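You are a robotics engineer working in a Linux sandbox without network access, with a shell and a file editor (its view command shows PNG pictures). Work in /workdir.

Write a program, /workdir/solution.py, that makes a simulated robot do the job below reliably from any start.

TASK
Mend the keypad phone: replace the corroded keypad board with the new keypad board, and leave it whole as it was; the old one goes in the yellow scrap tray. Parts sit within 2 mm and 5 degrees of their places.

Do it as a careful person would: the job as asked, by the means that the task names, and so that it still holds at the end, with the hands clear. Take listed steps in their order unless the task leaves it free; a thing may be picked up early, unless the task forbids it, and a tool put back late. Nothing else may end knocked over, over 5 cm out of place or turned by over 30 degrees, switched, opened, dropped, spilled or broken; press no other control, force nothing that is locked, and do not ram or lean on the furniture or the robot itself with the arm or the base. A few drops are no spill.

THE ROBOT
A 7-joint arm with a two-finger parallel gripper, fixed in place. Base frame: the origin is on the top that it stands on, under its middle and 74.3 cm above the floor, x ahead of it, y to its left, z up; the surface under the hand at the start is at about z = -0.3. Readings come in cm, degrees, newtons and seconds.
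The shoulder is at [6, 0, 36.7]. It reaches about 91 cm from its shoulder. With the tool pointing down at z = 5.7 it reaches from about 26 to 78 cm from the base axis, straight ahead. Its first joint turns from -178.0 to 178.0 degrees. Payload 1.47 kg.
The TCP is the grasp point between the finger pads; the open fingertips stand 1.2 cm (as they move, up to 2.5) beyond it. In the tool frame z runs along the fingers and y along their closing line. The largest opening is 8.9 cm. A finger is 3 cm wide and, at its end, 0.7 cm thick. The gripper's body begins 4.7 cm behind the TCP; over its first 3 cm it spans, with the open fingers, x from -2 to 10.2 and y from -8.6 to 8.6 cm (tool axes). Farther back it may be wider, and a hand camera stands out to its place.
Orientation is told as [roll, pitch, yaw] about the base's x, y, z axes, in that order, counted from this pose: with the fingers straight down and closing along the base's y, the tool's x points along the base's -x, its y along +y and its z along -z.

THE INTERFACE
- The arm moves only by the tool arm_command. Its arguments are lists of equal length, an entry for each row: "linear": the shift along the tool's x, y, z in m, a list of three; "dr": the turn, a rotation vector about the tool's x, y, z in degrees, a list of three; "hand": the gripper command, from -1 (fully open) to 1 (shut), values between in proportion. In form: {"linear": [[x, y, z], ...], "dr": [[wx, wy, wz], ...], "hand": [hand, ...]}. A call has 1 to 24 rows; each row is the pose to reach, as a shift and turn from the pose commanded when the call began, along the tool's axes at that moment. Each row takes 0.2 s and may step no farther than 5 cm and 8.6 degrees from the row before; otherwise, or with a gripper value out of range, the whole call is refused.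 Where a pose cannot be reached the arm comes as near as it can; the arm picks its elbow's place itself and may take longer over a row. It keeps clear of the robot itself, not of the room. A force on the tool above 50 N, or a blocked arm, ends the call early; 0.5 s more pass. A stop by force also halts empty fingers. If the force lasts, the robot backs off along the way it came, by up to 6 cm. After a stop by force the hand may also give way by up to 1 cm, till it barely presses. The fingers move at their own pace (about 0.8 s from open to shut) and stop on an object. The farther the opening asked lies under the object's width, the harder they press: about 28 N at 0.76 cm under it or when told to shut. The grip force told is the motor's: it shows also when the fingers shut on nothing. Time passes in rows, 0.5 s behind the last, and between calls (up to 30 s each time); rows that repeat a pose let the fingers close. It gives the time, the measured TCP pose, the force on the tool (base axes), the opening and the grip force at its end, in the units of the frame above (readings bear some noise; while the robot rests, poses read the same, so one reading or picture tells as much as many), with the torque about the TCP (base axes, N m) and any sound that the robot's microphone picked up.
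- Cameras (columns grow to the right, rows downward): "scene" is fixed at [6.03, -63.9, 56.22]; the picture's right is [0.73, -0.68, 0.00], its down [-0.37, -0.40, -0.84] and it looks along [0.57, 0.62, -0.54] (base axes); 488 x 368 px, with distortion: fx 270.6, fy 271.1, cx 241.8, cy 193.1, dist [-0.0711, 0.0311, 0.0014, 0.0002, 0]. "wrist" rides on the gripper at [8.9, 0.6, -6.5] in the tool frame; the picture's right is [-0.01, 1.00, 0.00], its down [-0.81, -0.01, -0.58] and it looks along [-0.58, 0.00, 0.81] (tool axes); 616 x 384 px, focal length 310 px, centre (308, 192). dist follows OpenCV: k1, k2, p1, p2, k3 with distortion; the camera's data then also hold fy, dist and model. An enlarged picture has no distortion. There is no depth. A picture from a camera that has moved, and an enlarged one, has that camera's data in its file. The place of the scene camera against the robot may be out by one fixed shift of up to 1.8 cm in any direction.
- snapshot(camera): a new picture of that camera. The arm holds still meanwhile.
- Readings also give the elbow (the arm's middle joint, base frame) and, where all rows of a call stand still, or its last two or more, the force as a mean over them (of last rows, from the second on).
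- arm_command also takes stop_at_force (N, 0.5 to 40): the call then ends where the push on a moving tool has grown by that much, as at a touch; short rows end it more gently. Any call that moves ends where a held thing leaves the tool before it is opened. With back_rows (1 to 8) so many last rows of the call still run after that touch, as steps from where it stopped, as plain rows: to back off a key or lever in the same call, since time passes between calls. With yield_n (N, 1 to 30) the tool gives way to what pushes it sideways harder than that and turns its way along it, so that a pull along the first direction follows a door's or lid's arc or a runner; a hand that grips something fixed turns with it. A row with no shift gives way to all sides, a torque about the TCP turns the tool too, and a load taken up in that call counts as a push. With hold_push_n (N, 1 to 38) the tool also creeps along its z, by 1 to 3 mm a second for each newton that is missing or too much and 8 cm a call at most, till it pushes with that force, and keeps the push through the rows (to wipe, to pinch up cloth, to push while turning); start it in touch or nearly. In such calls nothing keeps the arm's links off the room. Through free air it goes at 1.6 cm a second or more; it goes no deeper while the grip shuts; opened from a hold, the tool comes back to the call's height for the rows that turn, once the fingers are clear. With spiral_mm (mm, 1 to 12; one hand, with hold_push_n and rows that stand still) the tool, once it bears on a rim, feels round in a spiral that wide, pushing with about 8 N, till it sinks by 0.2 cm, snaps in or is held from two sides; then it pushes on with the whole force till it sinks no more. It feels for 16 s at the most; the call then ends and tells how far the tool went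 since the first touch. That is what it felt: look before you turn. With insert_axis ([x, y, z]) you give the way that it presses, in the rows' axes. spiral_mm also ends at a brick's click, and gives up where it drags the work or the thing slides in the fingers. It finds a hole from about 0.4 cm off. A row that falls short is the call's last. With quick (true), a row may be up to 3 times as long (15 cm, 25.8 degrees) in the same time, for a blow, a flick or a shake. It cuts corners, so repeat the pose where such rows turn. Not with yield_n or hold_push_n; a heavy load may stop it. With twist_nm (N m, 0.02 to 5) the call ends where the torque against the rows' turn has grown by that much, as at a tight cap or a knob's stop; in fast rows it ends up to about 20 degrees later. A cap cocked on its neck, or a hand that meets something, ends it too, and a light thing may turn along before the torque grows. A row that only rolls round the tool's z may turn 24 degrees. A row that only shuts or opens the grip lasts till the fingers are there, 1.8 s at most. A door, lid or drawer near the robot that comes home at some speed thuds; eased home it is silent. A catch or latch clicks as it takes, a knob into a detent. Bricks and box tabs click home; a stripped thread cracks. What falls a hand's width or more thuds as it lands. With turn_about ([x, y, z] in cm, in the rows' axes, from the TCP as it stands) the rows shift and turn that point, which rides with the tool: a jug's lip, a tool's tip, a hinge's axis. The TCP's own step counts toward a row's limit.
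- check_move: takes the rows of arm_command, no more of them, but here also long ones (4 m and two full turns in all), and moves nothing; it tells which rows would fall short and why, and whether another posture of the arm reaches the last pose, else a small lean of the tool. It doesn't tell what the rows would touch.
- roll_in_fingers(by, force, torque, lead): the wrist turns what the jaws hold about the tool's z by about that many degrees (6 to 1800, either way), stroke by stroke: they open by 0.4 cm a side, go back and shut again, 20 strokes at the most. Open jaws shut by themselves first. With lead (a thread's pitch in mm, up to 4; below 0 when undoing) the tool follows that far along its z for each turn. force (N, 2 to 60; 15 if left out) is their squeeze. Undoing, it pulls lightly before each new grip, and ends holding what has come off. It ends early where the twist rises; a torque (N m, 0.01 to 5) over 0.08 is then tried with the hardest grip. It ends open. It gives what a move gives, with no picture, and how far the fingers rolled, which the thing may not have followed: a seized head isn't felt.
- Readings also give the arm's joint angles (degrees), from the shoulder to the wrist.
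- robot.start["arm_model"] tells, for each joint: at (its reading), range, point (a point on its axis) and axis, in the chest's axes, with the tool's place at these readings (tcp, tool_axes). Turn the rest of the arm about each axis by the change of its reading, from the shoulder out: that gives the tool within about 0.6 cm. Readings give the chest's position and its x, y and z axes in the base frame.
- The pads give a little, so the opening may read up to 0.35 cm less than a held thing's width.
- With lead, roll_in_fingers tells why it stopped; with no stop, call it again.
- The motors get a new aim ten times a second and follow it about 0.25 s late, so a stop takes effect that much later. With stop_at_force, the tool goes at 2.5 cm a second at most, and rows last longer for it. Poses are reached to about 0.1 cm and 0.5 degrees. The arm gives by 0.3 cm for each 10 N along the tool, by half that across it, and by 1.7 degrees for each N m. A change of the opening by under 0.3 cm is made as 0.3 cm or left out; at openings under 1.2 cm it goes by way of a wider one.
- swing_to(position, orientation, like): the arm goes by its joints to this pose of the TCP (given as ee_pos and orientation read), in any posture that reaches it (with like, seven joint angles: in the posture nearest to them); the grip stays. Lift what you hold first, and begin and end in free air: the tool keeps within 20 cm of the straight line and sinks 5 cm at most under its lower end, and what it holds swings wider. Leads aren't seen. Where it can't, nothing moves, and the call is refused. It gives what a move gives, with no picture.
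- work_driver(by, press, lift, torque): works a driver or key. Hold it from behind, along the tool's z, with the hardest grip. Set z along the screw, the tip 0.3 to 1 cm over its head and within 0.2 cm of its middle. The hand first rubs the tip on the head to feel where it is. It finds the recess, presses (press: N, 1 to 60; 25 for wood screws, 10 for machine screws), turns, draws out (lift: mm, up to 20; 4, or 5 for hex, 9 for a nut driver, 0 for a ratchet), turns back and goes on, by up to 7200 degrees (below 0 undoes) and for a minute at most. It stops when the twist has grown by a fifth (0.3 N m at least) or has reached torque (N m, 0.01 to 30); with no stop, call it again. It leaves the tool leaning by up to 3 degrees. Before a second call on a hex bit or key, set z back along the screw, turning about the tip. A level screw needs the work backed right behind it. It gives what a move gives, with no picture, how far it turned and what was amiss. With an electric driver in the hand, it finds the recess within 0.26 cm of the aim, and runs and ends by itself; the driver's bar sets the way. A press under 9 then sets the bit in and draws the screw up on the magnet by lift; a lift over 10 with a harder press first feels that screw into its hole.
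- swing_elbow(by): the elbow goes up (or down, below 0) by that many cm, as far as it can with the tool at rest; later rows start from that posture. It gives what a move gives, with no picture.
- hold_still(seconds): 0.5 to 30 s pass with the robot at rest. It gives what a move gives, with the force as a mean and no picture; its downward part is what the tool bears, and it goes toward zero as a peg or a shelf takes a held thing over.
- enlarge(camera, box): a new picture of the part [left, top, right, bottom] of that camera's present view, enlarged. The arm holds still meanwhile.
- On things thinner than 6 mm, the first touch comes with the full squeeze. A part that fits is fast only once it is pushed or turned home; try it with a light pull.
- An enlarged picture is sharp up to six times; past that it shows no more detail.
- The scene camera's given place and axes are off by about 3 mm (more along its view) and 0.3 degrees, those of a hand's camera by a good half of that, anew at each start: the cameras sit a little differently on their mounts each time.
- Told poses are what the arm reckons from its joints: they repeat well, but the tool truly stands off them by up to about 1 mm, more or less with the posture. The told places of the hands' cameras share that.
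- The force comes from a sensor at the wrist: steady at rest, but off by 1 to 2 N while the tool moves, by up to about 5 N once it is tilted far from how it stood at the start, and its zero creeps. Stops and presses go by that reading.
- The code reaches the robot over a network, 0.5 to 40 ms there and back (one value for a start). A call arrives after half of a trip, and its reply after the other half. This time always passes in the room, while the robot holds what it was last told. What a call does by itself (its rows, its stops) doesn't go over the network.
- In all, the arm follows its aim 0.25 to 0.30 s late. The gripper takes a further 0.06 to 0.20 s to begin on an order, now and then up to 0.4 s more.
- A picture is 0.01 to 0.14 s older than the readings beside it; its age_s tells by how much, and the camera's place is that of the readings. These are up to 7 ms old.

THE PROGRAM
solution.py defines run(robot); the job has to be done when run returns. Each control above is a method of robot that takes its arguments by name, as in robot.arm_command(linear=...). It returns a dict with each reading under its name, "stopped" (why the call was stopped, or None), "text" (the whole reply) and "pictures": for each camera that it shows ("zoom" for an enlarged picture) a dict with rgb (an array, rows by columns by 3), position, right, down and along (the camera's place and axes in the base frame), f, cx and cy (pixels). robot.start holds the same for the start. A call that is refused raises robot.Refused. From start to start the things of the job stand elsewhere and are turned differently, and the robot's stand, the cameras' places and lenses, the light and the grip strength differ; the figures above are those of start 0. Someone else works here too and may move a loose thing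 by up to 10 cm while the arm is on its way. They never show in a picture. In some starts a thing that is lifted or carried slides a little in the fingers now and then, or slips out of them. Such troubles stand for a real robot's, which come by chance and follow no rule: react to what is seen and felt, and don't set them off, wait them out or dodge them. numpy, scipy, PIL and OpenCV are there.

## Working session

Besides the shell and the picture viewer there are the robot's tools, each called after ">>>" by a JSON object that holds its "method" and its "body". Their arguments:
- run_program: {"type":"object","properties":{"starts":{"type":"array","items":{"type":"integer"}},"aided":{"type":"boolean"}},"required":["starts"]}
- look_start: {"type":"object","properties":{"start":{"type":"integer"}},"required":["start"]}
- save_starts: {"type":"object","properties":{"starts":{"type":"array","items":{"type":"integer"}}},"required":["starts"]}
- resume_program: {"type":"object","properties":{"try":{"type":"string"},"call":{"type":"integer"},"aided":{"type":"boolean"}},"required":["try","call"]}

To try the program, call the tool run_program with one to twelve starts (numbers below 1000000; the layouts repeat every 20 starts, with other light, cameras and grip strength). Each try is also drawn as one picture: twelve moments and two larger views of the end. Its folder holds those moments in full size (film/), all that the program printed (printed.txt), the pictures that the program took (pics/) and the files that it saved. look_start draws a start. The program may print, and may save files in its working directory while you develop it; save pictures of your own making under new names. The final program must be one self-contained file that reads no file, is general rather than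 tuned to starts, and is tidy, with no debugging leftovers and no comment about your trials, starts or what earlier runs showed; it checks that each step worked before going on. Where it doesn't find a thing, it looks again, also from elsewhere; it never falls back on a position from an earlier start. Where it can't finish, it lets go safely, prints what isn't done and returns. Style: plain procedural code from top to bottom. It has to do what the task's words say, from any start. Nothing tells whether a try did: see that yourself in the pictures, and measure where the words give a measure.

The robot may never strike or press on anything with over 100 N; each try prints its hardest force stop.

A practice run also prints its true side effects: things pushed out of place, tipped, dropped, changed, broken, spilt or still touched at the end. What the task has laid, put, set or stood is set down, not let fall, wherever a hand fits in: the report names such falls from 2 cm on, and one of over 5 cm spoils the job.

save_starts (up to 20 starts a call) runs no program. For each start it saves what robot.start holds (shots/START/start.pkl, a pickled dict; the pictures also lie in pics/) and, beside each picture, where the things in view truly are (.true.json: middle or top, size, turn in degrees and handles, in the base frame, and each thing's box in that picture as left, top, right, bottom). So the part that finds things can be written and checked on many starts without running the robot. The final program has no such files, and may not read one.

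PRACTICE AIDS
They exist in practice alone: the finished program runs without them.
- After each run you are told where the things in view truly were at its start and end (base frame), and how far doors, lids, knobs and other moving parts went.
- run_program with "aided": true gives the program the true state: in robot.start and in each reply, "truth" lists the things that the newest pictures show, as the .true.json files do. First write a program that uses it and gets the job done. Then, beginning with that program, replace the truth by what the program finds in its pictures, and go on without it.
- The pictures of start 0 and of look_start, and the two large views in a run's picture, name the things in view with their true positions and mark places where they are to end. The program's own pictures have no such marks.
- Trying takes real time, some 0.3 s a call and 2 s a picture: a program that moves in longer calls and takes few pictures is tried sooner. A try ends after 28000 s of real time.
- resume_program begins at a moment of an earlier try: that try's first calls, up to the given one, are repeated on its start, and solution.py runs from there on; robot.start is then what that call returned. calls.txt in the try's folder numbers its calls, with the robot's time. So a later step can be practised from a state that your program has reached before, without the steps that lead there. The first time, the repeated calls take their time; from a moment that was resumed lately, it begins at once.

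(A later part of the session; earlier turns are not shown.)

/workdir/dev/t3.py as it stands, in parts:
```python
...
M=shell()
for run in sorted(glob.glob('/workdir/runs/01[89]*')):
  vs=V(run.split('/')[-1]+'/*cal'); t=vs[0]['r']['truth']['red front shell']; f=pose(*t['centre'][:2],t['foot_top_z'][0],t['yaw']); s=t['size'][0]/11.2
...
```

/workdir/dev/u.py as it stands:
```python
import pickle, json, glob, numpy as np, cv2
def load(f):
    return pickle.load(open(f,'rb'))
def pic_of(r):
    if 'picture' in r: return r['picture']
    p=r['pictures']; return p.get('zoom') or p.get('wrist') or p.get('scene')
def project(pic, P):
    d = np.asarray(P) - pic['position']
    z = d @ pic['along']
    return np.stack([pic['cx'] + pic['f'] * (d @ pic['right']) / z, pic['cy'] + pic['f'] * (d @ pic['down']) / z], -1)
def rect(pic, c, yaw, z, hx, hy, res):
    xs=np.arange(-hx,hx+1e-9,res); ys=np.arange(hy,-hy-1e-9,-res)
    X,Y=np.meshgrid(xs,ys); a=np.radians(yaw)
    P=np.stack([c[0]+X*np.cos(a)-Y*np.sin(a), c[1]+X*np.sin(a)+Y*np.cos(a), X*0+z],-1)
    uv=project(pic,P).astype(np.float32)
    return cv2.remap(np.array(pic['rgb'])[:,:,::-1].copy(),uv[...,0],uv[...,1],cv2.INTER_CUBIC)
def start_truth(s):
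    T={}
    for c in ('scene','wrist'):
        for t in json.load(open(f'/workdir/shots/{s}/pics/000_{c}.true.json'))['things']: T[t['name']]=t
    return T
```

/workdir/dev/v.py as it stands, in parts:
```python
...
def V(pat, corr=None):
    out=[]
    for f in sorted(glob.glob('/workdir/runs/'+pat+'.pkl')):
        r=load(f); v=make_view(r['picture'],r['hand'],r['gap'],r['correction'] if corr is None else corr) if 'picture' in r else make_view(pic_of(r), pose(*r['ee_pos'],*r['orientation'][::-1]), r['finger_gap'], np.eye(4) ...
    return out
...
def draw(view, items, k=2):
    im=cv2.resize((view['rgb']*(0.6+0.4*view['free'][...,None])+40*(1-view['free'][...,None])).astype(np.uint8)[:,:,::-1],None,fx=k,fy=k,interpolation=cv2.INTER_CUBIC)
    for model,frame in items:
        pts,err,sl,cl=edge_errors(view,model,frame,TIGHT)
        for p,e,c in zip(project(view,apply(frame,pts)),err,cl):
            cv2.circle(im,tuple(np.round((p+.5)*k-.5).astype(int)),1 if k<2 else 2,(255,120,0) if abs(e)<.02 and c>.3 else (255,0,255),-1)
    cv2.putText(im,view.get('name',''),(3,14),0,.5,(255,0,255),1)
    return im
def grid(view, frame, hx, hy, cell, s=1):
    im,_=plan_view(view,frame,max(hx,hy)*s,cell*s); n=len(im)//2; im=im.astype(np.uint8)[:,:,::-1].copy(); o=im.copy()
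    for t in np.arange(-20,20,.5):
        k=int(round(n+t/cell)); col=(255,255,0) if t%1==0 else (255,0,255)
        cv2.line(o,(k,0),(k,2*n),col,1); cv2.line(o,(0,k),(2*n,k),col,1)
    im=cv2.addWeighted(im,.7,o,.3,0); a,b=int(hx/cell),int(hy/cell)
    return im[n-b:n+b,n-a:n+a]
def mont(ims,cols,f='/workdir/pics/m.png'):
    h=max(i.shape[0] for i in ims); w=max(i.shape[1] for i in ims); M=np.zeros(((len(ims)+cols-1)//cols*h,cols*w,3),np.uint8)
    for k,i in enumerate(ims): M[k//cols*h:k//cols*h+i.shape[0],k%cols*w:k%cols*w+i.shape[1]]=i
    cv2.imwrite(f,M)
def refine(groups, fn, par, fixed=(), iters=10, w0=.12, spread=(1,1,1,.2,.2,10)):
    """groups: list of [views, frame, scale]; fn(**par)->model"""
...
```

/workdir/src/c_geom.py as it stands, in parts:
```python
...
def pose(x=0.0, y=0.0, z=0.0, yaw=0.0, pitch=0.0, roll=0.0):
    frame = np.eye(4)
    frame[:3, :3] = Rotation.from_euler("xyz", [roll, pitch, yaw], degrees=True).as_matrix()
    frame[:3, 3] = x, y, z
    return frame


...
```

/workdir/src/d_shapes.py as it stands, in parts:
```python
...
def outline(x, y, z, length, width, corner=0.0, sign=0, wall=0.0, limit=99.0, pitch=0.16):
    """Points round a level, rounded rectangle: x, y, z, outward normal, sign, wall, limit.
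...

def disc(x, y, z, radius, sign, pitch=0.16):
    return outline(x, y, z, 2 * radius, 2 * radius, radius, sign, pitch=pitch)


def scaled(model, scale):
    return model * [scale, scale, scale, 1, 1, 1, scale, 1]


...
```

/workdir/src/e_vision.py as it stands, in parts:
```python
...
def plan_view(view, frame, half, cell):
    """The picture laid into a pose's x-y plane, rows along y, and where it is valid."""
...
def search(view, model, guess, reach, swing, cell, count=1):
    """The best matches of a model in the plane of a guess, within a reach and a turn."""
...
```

>>> {"method": "run_program", "body": {"starts": [7,103], "aided": true}}

```text
start 7: the program ran to its end; ended at 211 s after 131 calls; force stops 0; side effects: none; picture: runs/020_start7/film.png
truly, at the start (base frame, cm): new keypad board middle [39.9, -6.3, 1.0], turned -127.0 degrees; rubber keymat middle [49.1, 9.8, 2.6], turned -132.0 degrees; red front shell middle [51.0, 11.9, 2.3], turned -132.0 degrees; yellow scrap tray top [34.5, 15.0, 0.0], turned 180.0 degrees; yellow scrap tray middle [34.5, 15.0, 0.8], turned 180.0 degrees; circuit board mat middle [42.9, -8.5, 0.2], turned -127.0 degrees; spare parts mat middle [64.4, 25.5, 0.2], turned -132.0 degrees; keypad phone leaflet middle [72.0, -6.0, 13.6], turned -131.0 degrees
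truly, at the end (base frame, cm): new keypad board middle [39.9, -6.3, 1.0], turned -127.0 degrees; rubber keymat middle [49.1, 9.8, 2.6], turned -132.0 degrees; red front shell middle [51.0, 11.9, 2.3], turned -132.0 degrees; yellow scrap tray top [34.5, 15.0, 0.0], turned 180.0 degrees; yellow scrap tray middle [34.5, 15.0, 0.8], turned 180.0 degrees; circuit board mat middle [42.9, -8.5, 0.2], turned -127.0 degrees; spare parts mat middle [64.4, 25.5, 0.2], turned -132.0 degrees; keypad phone leaflet middle [72.0, -6.0, 13.6], turned -131.0 degrees
4.5 4.52>4.04:4.03 4.52>4.02:4.03 4.52>4.00:4.03 4.52>3.98:3.93 4.52>3.96:3.93 4.52>3.94:3.93 4.52>3.92:3.93 4.52>3.90:3.93 4.52>3.88:3.93 4.52>3.86:3.83 4.52>3.84:3.83
4.53 4.52>4.04:4.03 4.52>4.02:4.03 4.52>4.00:4.03 4.52>3.98:3.93 4.52>3.96:3.93 4.52>3.94:3.93 4.52>3.92:3.93 4.52>3.90:3.93 4.52>3.88:3.93 4.52>3.86:3.83 4.52>3.84:3.83
4.56 4.52>4.04:4.03 4.52>4.02:4.03 4.52>4.00:4.03 4.52>3.98:3.93 4.52>3.96:3.93 4.52>3.94:3.93 4.52>3.92:3.93 4.52>3.90:3.93 4.52>3.88:3.93 4.52>3.86:3.83 4.52>3.84:3.83
4.8 4.79>4.04:4.03 4.79>4.02:4.03 4.79>4.00:4.03 4.79>3.98:4.03 4.79>3.96:3.93 4.79>3.94:3.93 4.79>3.92:3.93 4.79>3.90:3.93 4.79>3.88:3.93 4.79>3.86:3.8 4.79>3.84:3.8
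full 4.49>4.04:3.99 4.49>4.02:3.99 4.52>4.00:4.03 4.49>3.98:3.99 4.49>3.96:3.99 4.52>3.94:3.93 4.49>3.92:3.89 4.49>3.90:3.89 4.49>3.88:3.89 4.55>3.86:3.83 4.52>3.84:3.83
[3.83, 3.83, 3.83, 3.83, 3.83, 3.83, 3.83, 3.83]

start 103: the program ran to its end; ended at 209 s after 131 calls; force stops 0; side effects: none; picture: runs/020_start103/film.png
truly, at the start (base frame, cm): new keypad board middle [35.0, 3.2, 1.0], turned -128.0 degrees; rubber keymat middle [44.7, 19.8, 2.4], turned -129.0 degrees; red front shell middle [46.4, 21.9, 2.0], turned -129.0 degrees; yellow scrap tray top [26.1, 23.4, -0.1], turned -117.0 degrees; spare parts mat middle [59.1, 36.1, 0.1], turned -129.0 degrees; yellow scrap tray middle [26.1, 23.4, 0.6], turned -117.0 degrees; keypad phone leaflet middle [67.7, 4.7, 13.1], turned -129.0 degrees; circuit board mat middle [38.0, 0.9, 0.2], turned -128.0 degrees; camera bezel middle [67.5, 47.2, 1.0], turned -129.0 degrees; selfie camera middle [63.5, 50.8, 1.0], turned -129.0 degrees; copper heat plate middle [72.1, 43.0, 0.9], turned -129.0 degrees; vibration motor middle [61.1, 55.7, 1.0], turned -129.0 degrees
truly, at the end (base frame, cm): new keypad board middle [35.0, 3.2, 1.0], turned -128.0 degrees; rubber keymat middle [44.7, 19.8, 2.4], turned -129.0 degrees; red front shell middle [46.4, 21.9, 2.0], turned -129.0 degrees; yellow scrap tray top [26.1, 23.4, -0.1], turned -117.0 degrees; spare parts mat middle [59.1, 36.1, 0.1], turned -129.0 degrees; yellow scrap tray middle [26.1, 23.4, 0.6], turned -117.0 degrees; keypad phone leaflet middle [67.7, 4.7, 13.1], turned -129.0 degrees; circuit board mat middle [38.0, 0.9, 0.2], turned -128.0 degrees; camera bezel middle [67.5, 47.2, 1.0], turned -129.0 degrees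; selfie camera middle [63.5, 50.8, 1.0], turned -129.0 degrees; copper heat plate middle [72.1, 43.0, 0.9], turned -129.0 degrees; vibration motor middle [61.1, 55.7, 1.0], turned -129.0 degrees
4.5 4.51>4.04:4.0 4.51>4.02:4.0 4.51>4.00:4.0 4.51>3.98:4.0 4.51>3.96:3.92 4.51>3.94:3.92 4.51>3.92:3.92 4.51>3.90:3.92 4.51>3.88:3.92 4.51>3.86:3.81 4.51>3.84:3.81
4.53 4.51>4.04:4.0 4.51>4.02:4.0 4.51>4.00:4.0 4.51>3.98:4.0 4.51>3.96:3.92 4.51>3.94:3.92 4.51>3.92:3.92 4.51>3.90:3.92 4.51>3.88:3.92 4.51>3.86:3.81 4.51>3.84:3.81
4.56 4.51>4.04:4.0 4.51>4.02:4.0 4.51>4.00:4.0 4.51>3.98:4.0 4.51>3.96:3.92 4.51>3.94:3.92 4.51>3.92:3.92 4.51>3.90:3.92 4.51>3.88:3.92 4.51>3.86:3.81 4.51>3.84:3.81
4.8 4.8>4.04:4.0 4.8>4.02:4.0 4.8>4.00:4.0 4.8>3.98:4.0 4.8>3.96:3.92 4.8>3.94:3.92 4.8>3.92:3.92 4.8>3.90:3.92 4.8>3.88:3.92 4.8>3.86:3.81 4.8>3.84:3.81
full 4.49>4.04:4.07 4.51>4.02:4.05 4.49>4.00:4.0 4.51>3.98:3.92 4.51>3.96:3.92 4.51>3.94:3.92 4.49>3.92:3.87 4.51>3.90:3.92 4.44>3.88:3.85 4.51>3.86:3.81 4.51>3.84:3.85
[3.85, 3.85, 3.85, 3.85, 3.85, 3.85, 3.85, 3.85]
```

```bash
cd /workdir/dev && cat > t4.py <<'EOF'
from v import *
c=np.load('c7.npy'); s=1.046; f=pose(50.963,11.95,0,-131.64)
a=V('011*/*in_top',c); d=V('015*/*dome_top',c)[0]; e=V('015*/021_ear_top',c)[0]
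n=V('018*/*new',c)
print([v['name'] for v in a])
ims=[grid(a[0],f@pose(3*s,0,2.5),3,2.5,.01,s),grid(a[1],f@pose(3*s,0,2.5),3,2.5,.01,s),grid(a[1],f@pose(-2.5*s,0,2.58),3,2.5,.01,s),grid(d,f@pose(3*s,0,2.35),3,2.5,.01,s),grid(e,f@pose(-2.5*s,0,2.5),3,2.5,.01,s),grid(n[1],pose(39.9,-6.3,.85,-127)@pose(3*s),3,2.5,.01,s)]
mont(ims,3)
EOF
python t4.py
```

```text
['010_in_top', '015_in_top']
```

View /workdir/pics/m.png

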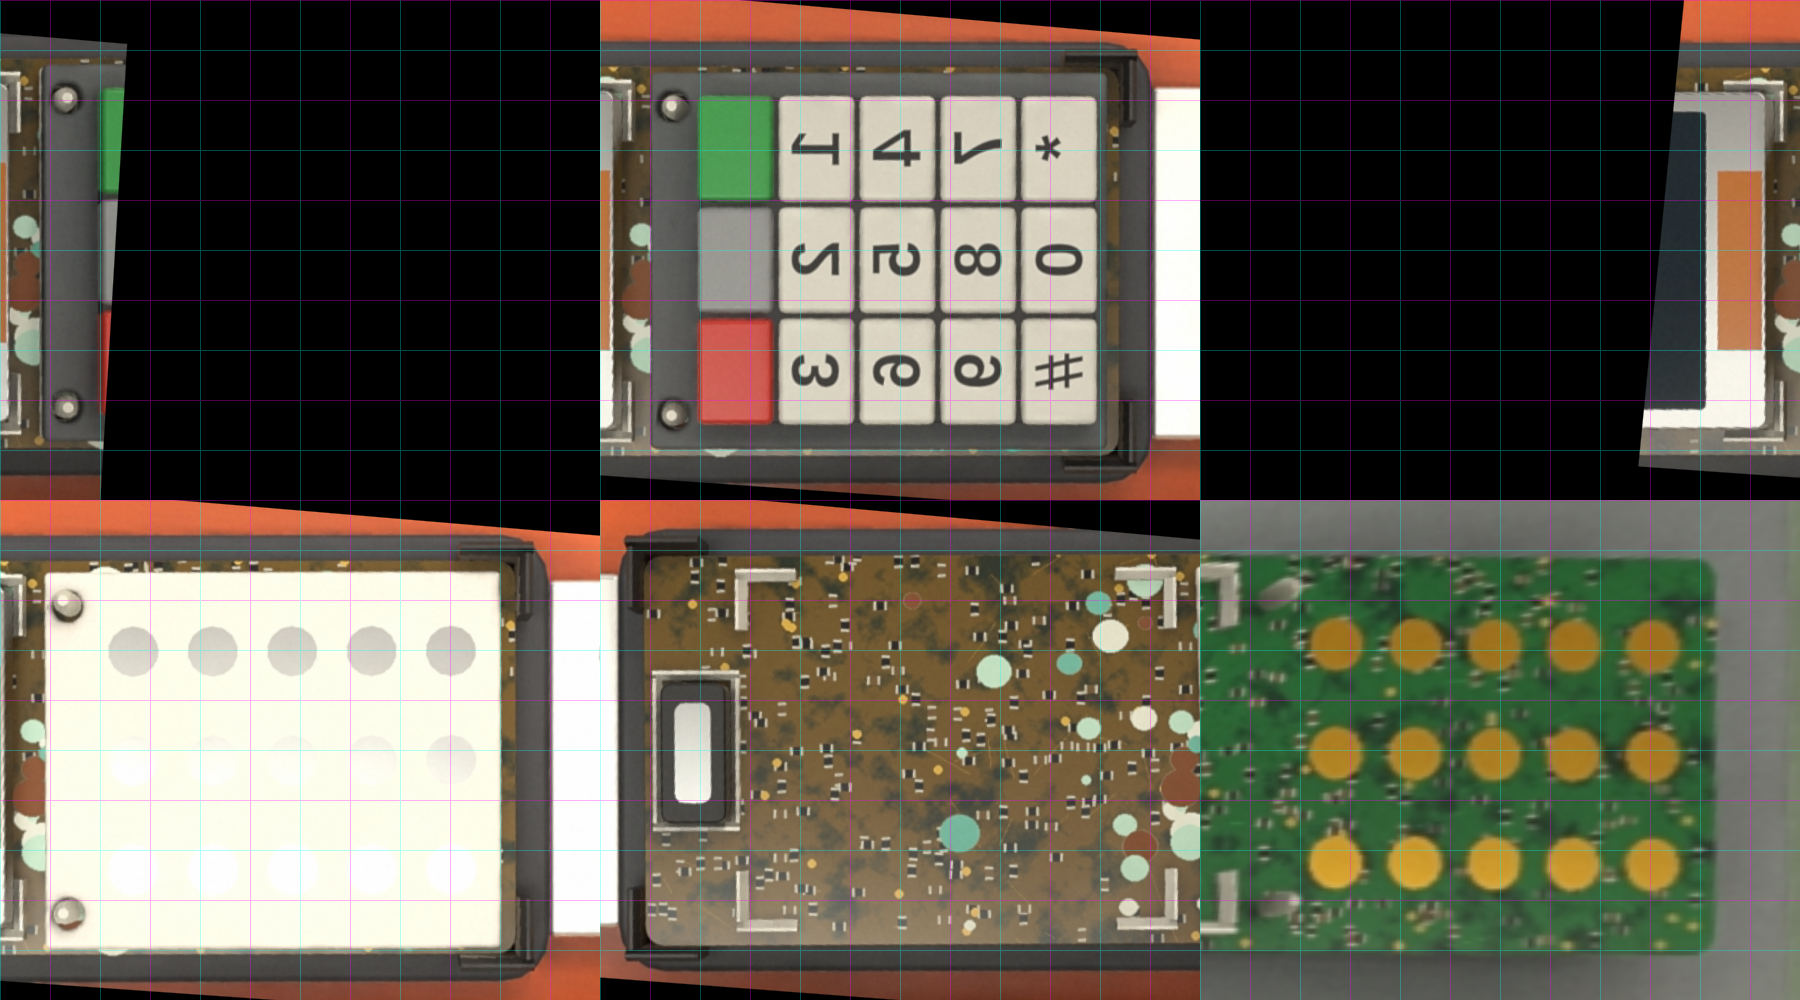

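```bash
cd /workdir/dev && cat > models.py <<'EOF'
from v import *
def shell(wx,wl,ww,sx,sl,sw,L,W,c,ox,ol,ow,oz):
    return np.vstack([outline(wx,0,.9,wl,ww,0,0), outline(sx,0,.9,sl,sw,0,0), outline(0,0,oz,L,W,c,0), outline(ox,0,.9,ol,ow,0,0)])
SH=dict(wx=-2.18,wl=3.354,ww=2.962,sx=-4.58,sl=.16,sw=1.19,L=11.2,W=4.7,c=.6,ox=2.92,ol=4.09,ow=3.39,oz=.87)
def keymat(kx,kpx,kpy,kl,kw,kz,L,W,bz,hx,hy,hr):
    keys=[outline(kx+kpx*i,kpy*j,kz,kl,kw,0.06,1,limit=.12) for i in range(-2,3) for j in (-1,0,1)]
    return np.vstack([*keys,outline(0,0,bz,L,W,.06,0,limit=.01),disc(hx,hy,bz,hr,0),disc(hx,-hy,bz,hr,0)])
KM=dict(kx=.2,kpx=.79,kpy=1.09,kl=.73,kw=1.03,kz=.47,L=4.55,W=3.75,bz=.15,hx=-2.04,hy=1.53,hr=.14)
def dome(kx,kpx,kpy,r,dz,L,W,t):
    return np.vstack([*[disc(kx+kpx*i,kpy*j,dz,r,0) for i in range(-2,3) for j in (-1,0,1)],outline(0,0,.12,L,W,0,1,wall=t)])
DM=dict(kx=.2,kpx=.79,kpy=1.09,r=.25,dz=.12,L=4.55,W=3.75,t=.1)
def display(sx,sl,sw,sz,tx,tl,tw,L,W,t):
    return np.vstack([outline(sx,0,sz,sl,sw,0,-1),outline(tx,0,sz,tl,tw,0,0),outline(0,0,.33,L,W,.1,0,limit=.01)])
DP=dict(sx=-.2,sl=3.4,sw=2.98,sz=.35,tx=1.85,tl=.45,tw=1.79,L=4.2,W=3.37,t=.3)
def ear(sl,sw,L,W,oz):
    return np.vstack([outline(0,0,.35,sl,sw,.07,1,pitch=.08),outline(0,0,oz,L,W,.13,-1,limit=.01,pitch=.08)])
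EA=dict(sl=.36,sw=1.0,L=.7,W=1.4,oz=.33)
def corners(m,x,l,w,leg): return m[(abs(m[:,0]-x)>l/2-leg)&(abs(m[:,1])>w/2-leg)]
def board(kx,kpx,kpy,r,L,W,c,oz,t,bx,bl,bw,bz,bt,ex,el,ew,ez):
    pads=[disc(kx+kpx*i,kpy*j,.12,r,1) for i in range(-2,3) for j in (-1,0,1)]
    br=np.vstack([outline(bx,0,bz,bl,bw,0,1,wall=bz-.12),outline(bx,0,bz,bl-bt,bw-bt,0,-1,limit=-.01)])
    fr=np.vstack([outline(ex,0,ez,el,ew,0,1,wall=ez-.12),outline(ex,0,ez,el-bt,ew-bt,0,-1,limit=-.01)])
    return np.vstack([*pads,outline(0,0,oz,L,W,c,0,wall=t),corners(br,bx,bl,bw,.55),fr])
BD=dict(kx=2.92,kpx=.79,kpy=1.09,r=.265,L=10.3,W=3.94,c=.2,oz=.12,t=.1,bx=-1.94,bl=4.4,bw=3.61,bz=.35,bt=.12,ex=-4.55,el=.88,ew=1.6,ez=.35)
EOF
cat > t5.py <<'EOF'
from models import *
c=np.load('c7.npy'); s=1.046; f=pose(50.963,11.95,0,-131.64); ims=[]
def go(vs,fn,par,g,fixed=(),reach=.5,show=(0,-1)):
    G=[]
    for v in vs:
        sc,h=search(v,scaled(fn(**par),s),g,reach,4,.03)[0]; G.append([[v],h,s])
    import io,contextlib
    b=io.StringIO()
    with contextlib.redirect_stdout(b): par=refine(G,fn,par,fixed,spread=(1,1,.01,.1,.1,10),w0=.08)
    L=b.getvalue().split('\n'); print(L[0]); [print(L[i],L[i+1].split()[0],L[i+1].split()[-1]) for i in range(1,len(L)-1,2)]
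    for i in show: ims.append(draw(vs[i],[(scaled(fn(**par),s),G[i][1])],1))
go(V('011*/01[5789]_in*',c),keymat,KM,f@pose(2.72*s,0,2.35))
go(V('015*/00[689]_dome*',c)+V('015*/010_dome*',c),dome,DM,f@pose(2.72*s,0,2.23))
go(V('011*/01[0234]_in*',c),display,DP,f@pose(-1.95*s,0,2.23))
go(V('015*/02[1345]_ear*',c),ear,EA,f@pose(-4.55*s,0,2.23))
go(V('015*/02[1345]_ear*',c),lambda **k:board(**k)[180:],BD,f@pose(0,0,2.11),('L',))
go(V('018*/*new',c),board,BD,pose(39.9,-6.3,.72,-127))
mont(ims,3)
EOF
python t5.py
```

```text
kx=0.198, kpx=0.790, kpy=1.087, kl=0.736, kw=1.031, kz=0.469, L=4.536, W=3.746, bz=0.201, hx=-2.050, hy=1.535, hr=0.111
 pose [  49.107    9.694    2.35  -131.606    0.002    0.004] 015_in_top 0.95
 pose [  49.01     9.762    2.35  -131.688    0.005    0.007] 017_in_o90 0.94
 pose [  49.088    9.796    2.351 -131.581    0.011   -0.016] 018_in_o180 0.95
 pose [  49.065    9.846    2.349 -131.642   -0.003    0.007] 019_in_o0 0.85
kx=0.197, kpx=0.790, kpy=1.086, r=0.246, dz=0.150, L=4.544, W=3.754, t=0.031
 pose [  49.146    9.75     2.232 -131.773    0.      -0.003] 006_dome_top 0.88
 pose [  49.043    9.803    2.231 -131.704    0.013    0.006] 008_dome_o90 0.97
 pose [  49.091    9.736    2.228 -131.678   -0.009   -0.007] 009_dome_o180 0.93
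 pose [  49.082    9.847    2.229 -131.721    0.014    0.01 ] 010_dome_o0 0.78
sx=-0.197, sl=3.370, sw=2.975, sz=0.340, tx=1.837, tl=0.465, tw=1.787, L=4.143, W=3.353, t=0.300
 pose [  52.375   13.499    2.231 -131.771    0.      -0.001] 010_in_top 0.97
 pose [  52.288   13.356    2.227 -131.854    0.006   -0.023] 012_in_o90 0.94
 pose [  52.393   13.517    2.231 -131.652    0.007   -0.006] 013_in_o180 0.93
 pose [  52.348   13.51     2.23  -131.559    0.008    0.007] 014_in_o0 0.94
sl=0.364, sw=0.990, L=0.700, W=1.460, oz=0.300
 pose [  54.159   15.498    2.23  -132.964    0.001   -0.   ] 021_ear_top 0.82
 pose [  54.24    15.478    2.23  -132.589    0.001   -0.   ] 023_ear_o90 0.84
 pose [  54.273   15.548    2.23  -132.27     0.001    0.   ] 024_ear_o180 0.91
 pose [  54.199   15.567    2.23  -132.019    0.001   -0.   ] 025_ear_o0 0.9
kx=2.920, kpx=0.790, kpy=1.090, r=0.265, L=10.300, W=3.961, c=0.201, oz=0.117, t=0.130, bx=-1.979, bl=4.432, bw=3.643, bz=0.299, bt=0.063, ex=-4.611, el=0.865, ew=1.617, ez=0.241
 pose [  50.916   11.94     2.109 -131.936   -0.001   -0.001] 021_ear_top 0.96
 pose [  51.004   11.918    2.11  -132.017    0.01    -0.005] 023_ear_o90 0.92
 pose [  51.035   11.991    2.112 -131.879    0.002   -0.009] 024_ear_o180 0.87
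 pose [  50.965   11.997    2.11  -131.909    0.001    0.003] 025_ear_o0 0.88
kx=2.956, kpx=0.793, kpy=1.093, r=0.264, L=10.297, W=3.949, c=0.216, oz=0.139, t=0.123, bx=-1.944, bl=4.378, bw=3.626, bz=0.327, bt=0.049, ex=-4.549, el=0.919, ew=1.583, ez=0.322
 pose [  39.879   -6.273    0.725 -126.644   -0.046    0.021] 010_new 0.9
 pose [  39.92    -6.309    0.715 -126.648    0.054    0.02 ] 011_new 0.82
```

View /workdir/pics/m.png

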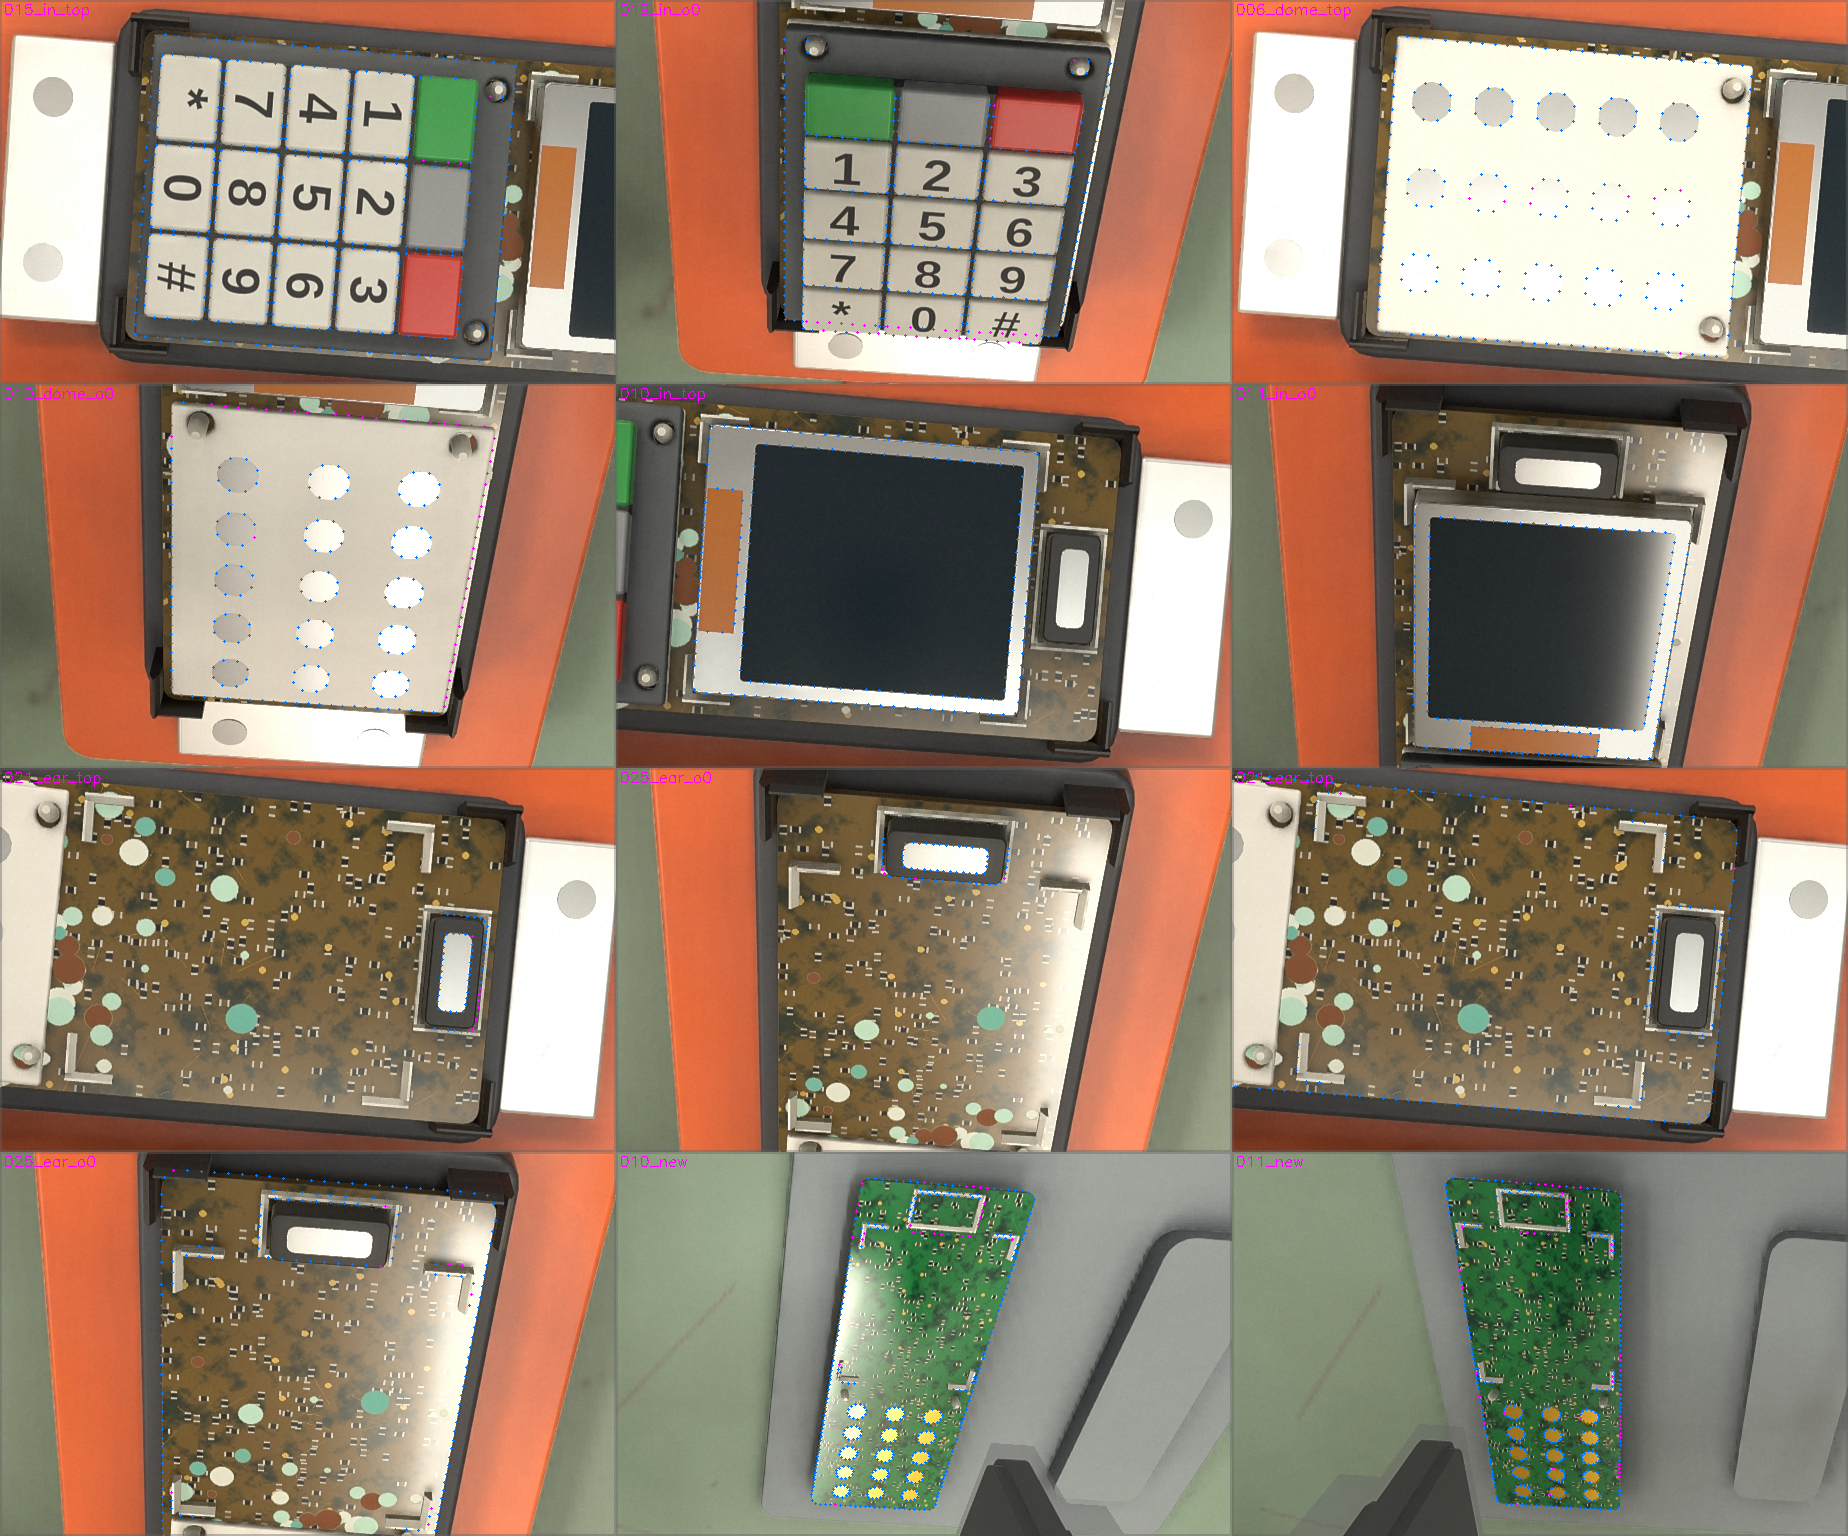

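```bash
cd /workdir/dev && cat > t6.py <<'EOF'
from u import *
R=[]
Ts=[start_truth(s) for s in range(20)]+[load(sorted(glob.glob(r+'/*tray.pkl'))[-1])['truth'] for r in sorted(glob.glob('/workdir/runs/019*'))]
for T in Ts:
    try: R.append(T['new keypad board']['size']+T['red front shell']['size']+T['rubber keymat']['size']+[T['red front shell']['foot_top_z'][1]-T['rubber keymat']['foot_top_z'][0],T['rubber keymat']['foot_top_z'][1]-T['red front shell']['foot_top_z'][1],T['red front shell']['foot_top_z'][1]-T['new keypad board']['foot_top_z'][0]]+T['spare parts mat']['size']+[T['red front shell']['foot_top_z'][1]-T['spare parts mat']['foot_top_z'][0]]+T['yellow scrap tray']['size'][:2])
    except KeyError as e: pass
R=np.array(sorted(R)); np.set_printoptions(precision=3,suppress=True,linewidth=150)
print(R[::2])
s=R[:,0]/10.4
for k in range(R.shape[1]): p=np.polyfit(s-1,R[:,k],1); print(k,p,(R[:,k]-np.polyval(p,s-1)).std().round(3))
EOF
python t6.py
```

```text
[[ 9.6  3.7  0.4 10.4  4.4  0.9  4.3  3.5  0.4  0.4  0.   1.6 12.8 22.8  1.2  2.9 13.   7.9]
 [ 9.7  3.7  0.4 10.4  4.4  0.9  4.3  3.5  0.5  0.4  0.1  1.6 12.9 22.   1.1  2.9 13.   7.9]
 [ 9.9  3.8  0.4 10.7  4.5  0.9  4.4  3.6  0.5  0.4  0.1  1.8 12.9 23.7  1.1  2.9 13.3  8.1]
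 [10.   3.9  0.5 10.8  4.5  0.9  4.4  3.7  0.5  0.4  0.1  1.7 12.6 24.1  1.1  2.9 13.5  8.2]
 [10.   3.9  0.5 10.8  4.5  0.9  4.4  3.7  0.5  0.4  0.2  1.6 13.4 23.4  1.2  2.9 13.5  8.2]
 [10.4  4.   0.5 11.2  4.7  0.9  4.6  3.8  0.5  0.4  0.1  1.8 14.2 21.9  1.2  3.  12.8  7.3]
 [10.6  4.1  0.5 11.4  4.8  1.   4.7  3.9  0.5  0.4  0.1  1.8 13.6 23.2  1.1  3.1 13.1  7.5]
 [10.6  4.1  0.5 11.5  4.8  1.   4.7  3.9  0.5  0.4  0.1  2.  13.6 22.8  1.2  3.1 14.3  8.7]
 [10.8  4.1  0.5 11.6  4.9  1.   4.8  3.9  0.5  0.4  0.1  1.8 13.  22.8  1.2  3.1 14.5  8.8]
 [10.8  4.2  0.5 11.7  4.9  1.   4.8  4.   0.5  0.4  0.1  1.9 13.5 23.2  1.3  3.1 14.6  8.9]
 [10.9  4.2  0.5 11.7  4.9  1.   4.8  4.   0.5  0.5  0.1  2.1 12.6 23.2  1.2  3.2 14.6  8.9]
 [11.1  4.3  0.5 11.9  5.   1.   4.9  4.   0.5  0.4  0.1  2.  12.8 24.1  1.2  3.2 14.9  9. ]]
0 [10.4 10.4] 0.0
1 [3.886 4.01 ] 0.032
2 [0.68 0.48] 0.028
3 [11.136 11.206] 0.044
4 [4.647 4.703] 0.022
5 [0.985 0.95 ] 0.025
6 [4.647 4.603] 0.022
7 [3.73  3.805] 0.034
8 [0.166 0.496] 0.019
9 [0.204 0.409] 0.027
10 [-0.123  0.104] 0.046
11 [3.146 1.817] 0.082
12 [ 3.601 13.405] 0.561
13 [ 4.736 23.055] 0.738
14 [0.406 1.166] 0.053
15 [2.723 3.037] 0.04
16 [13.201 13.898] 0.335
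17 [7.728 8.402] 0.335
```

```bash
cd /workdir/dev && cat > t7.py <<'EOF'
from v import *
ims=[]
for run in sorted(glob.glob('/workdir/runs/01[89]*')):
    v=V(run.split('/')[-1]+'/*mat')[1]; t=v['r']['truth']['spare parts mat']; s=v['r']['truth']['red front shell']['size'][0]/11.2
    f=pose(*t['centre'][:2],t['foot_top_z'][1],t['yaw'])
    im=plan_view(v,f,12.5,.045)[0].astype(np.uint8)[:,120:-120,::-1].copy(); cv2.putText(im,f'{run[-3:]} s={s:.2f}',(3,14),0,.5,(255,0,255),1); ims.append(im)
mont(ims,6)
EOF
python t7.py
```

```text
(no output)
```

View /workdir/pics/m.png

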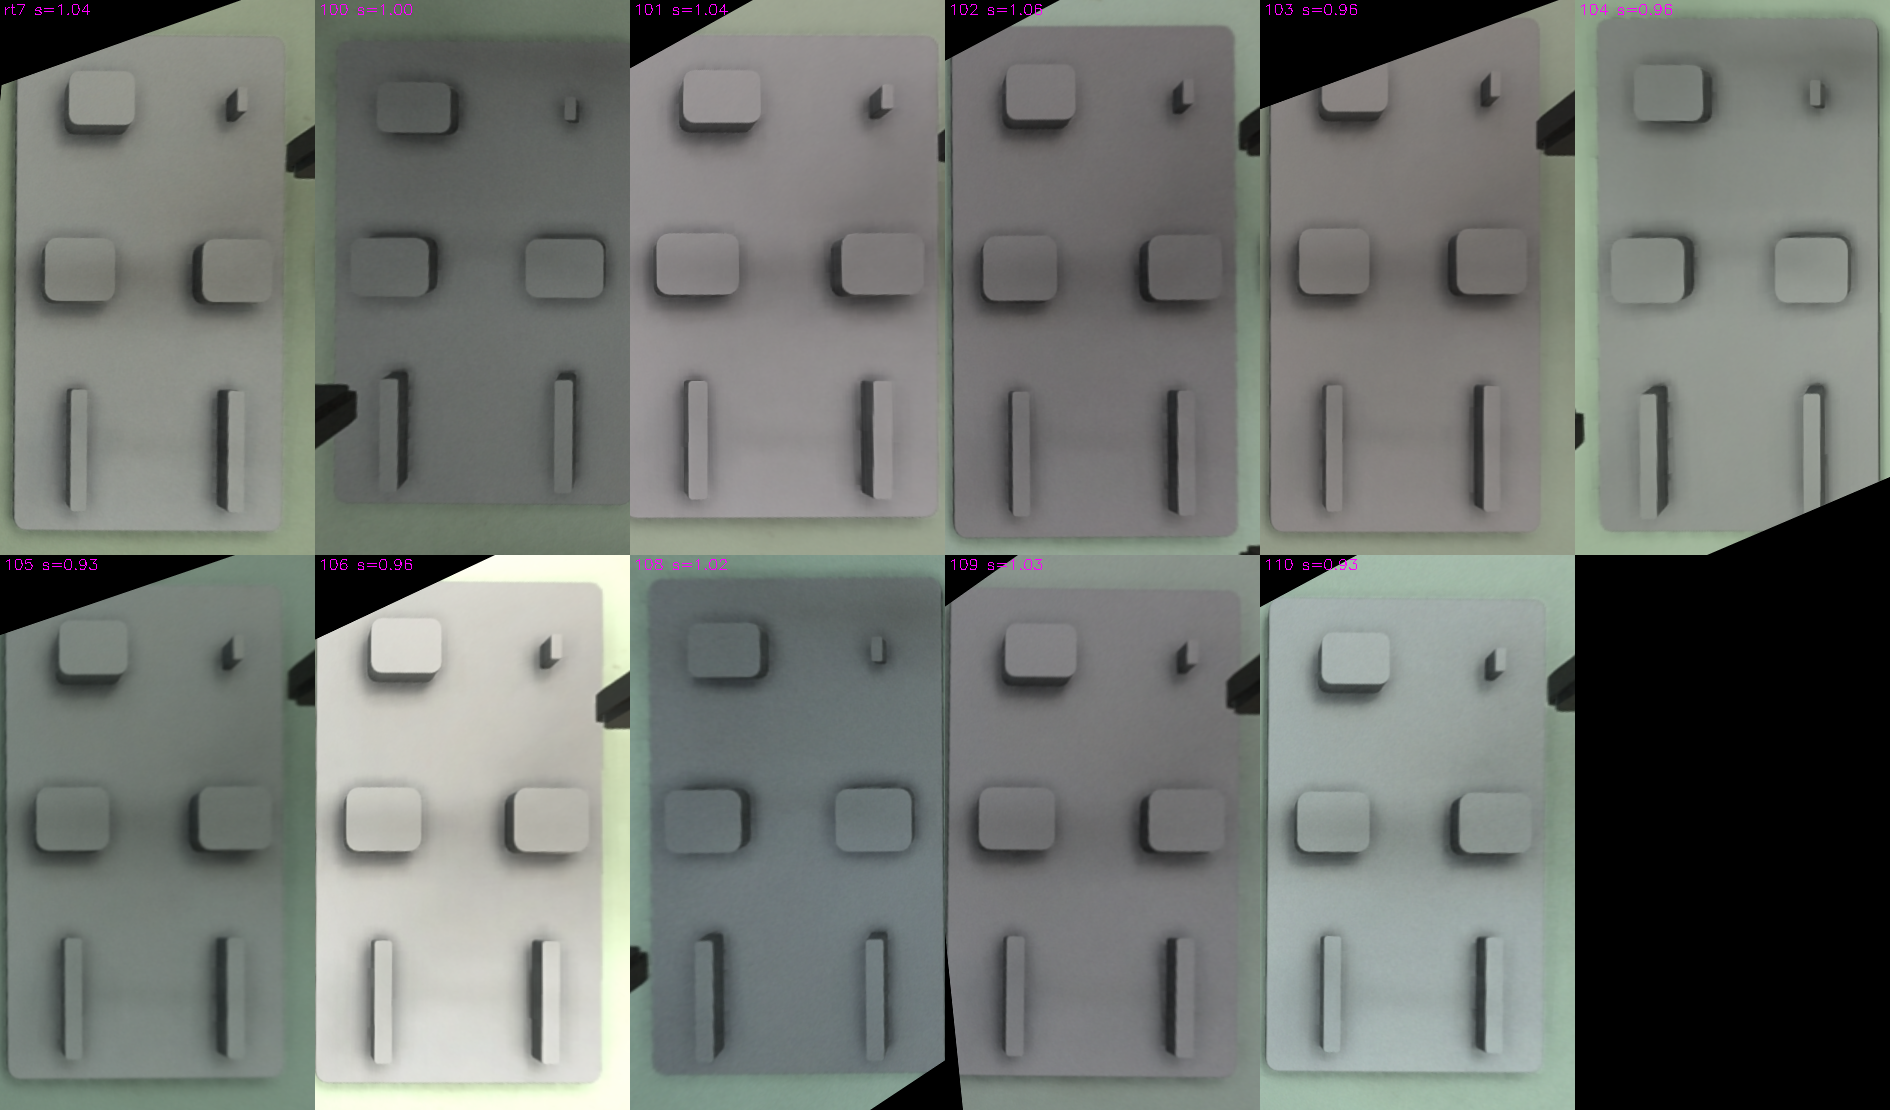

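```bash
cd /workdir && python - <<'EOF'
s=open('src/d_shapes.py').read()
s=s[:s.index('def disc(')]
s+='''def disc(x, y, z, radius, sign):
    return outline(x, y, z, 2 * radius, 2 * radius, radius, sign)


def scaled(model, scale, across=None):
    return model * [scale, across or scale, scale, 1, 1, 1, scale, 1]


def shifted(model, x, z):
    return model + [x, 0, z, 0, 0, 0, 0, 0]


def key_grid(x):
    return [(x + 0.8 * row, 1.1 * column) for row in range(-2, 3) for column in (-1, 0, 1)]


def shell_model():
    return np.vstack([outline(0, 0, 0.92, 11.2, 4.7, 0.6), outline(-2.18, 0, 0.95, 3.36, 2.96),
                      outline(-4.6, 0, 0.95, 0.16, 1.19), outline(2.93, 0, 0.95, 4.1, 3.4)])


def keys_model():
    return np.vstack([outline(x, y, 0.49, 0.74, 1.04, 0.06, 1, limit=0.12)
                      for x, y in key_grid(0.2)])


def keymat_model():
    return np.vstack([keys_model(), outline(0, 0, 0.2, 4.59, 3.79, 0.06, limit=0.01),
                      outline(0, 0, 0, 4.59, 3.79, 0.06, -1, limit=-0.01)])


def dome_model():
    return np.vstack([disc(x, y, 0.12, 0.25, 0) for x, y in key_grid(0.2)]
                     + [outline(0, 0, 0.11, 4.6, 3.8, 0, 1, wall=0.08)])


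def display_model():
    return np.vstack([outline(-0.2, 0, 0.35, 3.4, 3.0, 0, -1), outline(1.86, 0, 0.35, 0.47, 1.8),
                      outline(0, 0, 0.34, 4.19, 3.39, 0.1, limit=0.01)])


def earpiece_model():
    return np.vstack([outline(0, 0, 0.35, 0.365, 1.0, 0.07, 1, pitch=0.08),
                      outline(0, 0, 0.33, 0.7, 1.4, 0.13, -1, wall=0.3, pitch=0.08)])


def board_model():
    brackets = outline(-1.98, 0, 0.3, 4.44, 3.65, 0, 1, wall=0.18)
    at_corners = (np.abs(brackets[:, 0] + 1.98) > 1.67) & (np.abs(brackets[:, 1]) > 1.27)
    return np.vstack([disc(x, y, 0.12, 0.267, 1) for x, y in key_grid(2.95)]
                     + [outline(0, 0, 0.12, 10.4, 4.0, 0.2, wall=0.12), brackets[at_corners],
                        outline(-4.6, 0, 0.3, 0.92, 1.61, 0, 1, wall=0.18)])


def mat_model():
    pads = [outline(x, -0.33, 0, 3.36, 2.8, 0.5, 1) for x in (-3.75, 3.75)]
    bars = [outline(x, 7.75, 0, 0.8, 5.4, 0.1, 1) for x in (-3.75, 3.75)]
    return np.vstack(pads + bars + [outline(-2.65, -8.0, 0, 3.16, 2.4, 0.5, 1),
                                    outline(4.05, -7.95, 0, 0.45, 1.1, 0, 1)])


def tray_model():
    return np.vstack([outline(0, 0, 2.18, 14.0, 8.5, 0.9, limit=0.01),
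                      outline(0, 0, 2.18, 13.4, 7.9, 0.6)])
'''
open('src/d_shapes.py','w').write(s)
EOF
cd dev; cat > t8.py <<'EOF'
from v import *
import time,io,contextlib
def tray(L,W,c,z,l,w,ci,zi,t): return np.vstack([outline(0,0,z,L,W,c,wall=t),outline(0,0,zi,l,w,ci)])
def mat(px,py,pl,pw,bx,by,bl,bw,dx,dy,dl,dw,ex,ey):
    pads = [outline(x, py, 0, pl, pw, 0.5, 1) for x in (-px, px)]
    bars = [outline(x, by, 0, bl, bw, 0.1, 1) for x in (-bx, bx)]
    return np.vstack(pads + bars + [outline(dx, dy, 0, dl, dw, 0.5, 1), outline(ex, ey, 0, 0.45, 1.1, 0, 1)])
ims=[]
for run in sorted(glob.glob('/workdir/runs/01[89]*'))[:6]:
    vs=V(run.split('/')[-1]+'/*tray'); T=vs[0]['r']['truth']; t=T['yellow scrap tray']; s=T['red front shell']['size'][0]/11.2
    G=[[vs,pose(*t['centre'][:2],t['foot_top_z'][0],t['yaw']),s]]
    b=io.StringIO()
    with contextlib.redirect_stdout(b): par=refine(G,tray,dict(L=14,W=8.5,c=.9,z=2.18,l=13.4,w=7.9,ci=.6,zi=2.18,t=2.1),w0=.3,spread=(1,1,.05,.1,.1,10))
    print(b.getvalue().split('\n')[0], b.getvalue().split()[-1]); ims.append(draw(vs[1],[(scaled(tray(**par),s),G[0][1])],1))
    vs=V(run.split('/')[-1]+'/*mat'); t=T['spare parts mat']; G=[[vs,pose(*t['centre'][:2],t['foot_top_z'][1],t['yaw']),1]]
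    b=io.StringIO()
    with contextlib.redirect_stdout(b): par=refine(G,lambda **k:scaled(mat(**k),t['size'][0]/13.4,t['size'][1]/23),dict(px=3.75,py=-.33,pl=3.36,pw=2.8,bx=3.75,by=7.75,bl=.8,bw=5.4,dx=-2.65,dy=-8,dl=3.16,dw=2.4,ex=4.05,ey=-7.95),('py',),w0=.3,spread=(1,1,.05,.1,.1,10))
    print(b.getvalue().split('\n')[0], b.getvalue().split()[-1])
mont(ims,3)
EOF
python t8.py
```

```text
L=13.946, W=8.460, c=0.794, z=2.251, l=13.442, w=7.910, ci=0.586, zi=2.321, t=1.912 0.84
px=3.753, py=-0.330, pl=3.321, pw=2.787, bx=3.753, by=7.718, bl=0.769, bw=5.400, dx=-2.762, dy=-7.969, dl=3.134, dw=2.387, ex=3.941, ey=-7.969 0.83
L=13.759, W=8.439, c=0.835, z=1.985, l=13.276, w=7.911, ci=0.529, zi=2.400, t=1.905 0.66
px=3.727, py=-0.330, pl=3.301, pw=2.778, bx=3.729, by=7.674, bl=0.767, bw=5.400, dx=-2.749, dy=-7.926, dl=3.129, dw=2.390, ex=3.931, ey=-7.925 0.77
L=13.937, W=8.488, c=0.792, z=2.384, l=13.425, w=7.917, ci=0.560, zi=2.457, t=1.887 0.89
px=3.756, py=-0.330, pl=3.322, pw=2.780, bx=3.754, by=7.688, bl=0.770, bw=5.400, dx=-2.764, dy=-7.948, dl=3.140, dw=2.392, ex=3.954, ey=-7.950 0.81
L=13.806, W=8.520, c=0.754, z=1.943, l=13.453, w=7.969, ci=0.618, zi=2.357, t=1.950 0.87
px=3.750, py=-0.330, pl=3.329, pw=2.792, bx=3.751, by=7.696, bl=0.776, bw=5.400, dx=-2.761, dy=-7.939, dl=3.141, dw=2.389, ex=3.948, ey=-7.940 0.79
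L=13.558, W=8.255, c=0.697, z=2.246, l=13.441, w=8.245, ci=0.599, zi=2.254, t=2.126 0.72
px=3.760, py=-0.330, pl=3.335, pw=2.791, bx=3.763, by=7.705, bl=0.776, bw=5.400, dx=-2.768, dy=-7.949, dl=3.147, dw=2.397, ex=3.949, ey=-7.956 0.82
L=13.799, W=8.459, c=0.790, z=2.401, l=13.323, w=7.912, ci=0.602, zi=2.551, t=1.784 0.68
px=3.760, py=-0.330, pl=3.318, pw=2.779, bx=3.761, by=7.693, bl=0.771, bw=5.400, dx=-2.782, dy=-7.966, dl=3.153, dw=2.389, ex=3.963, ey=-7.964 0.77
```

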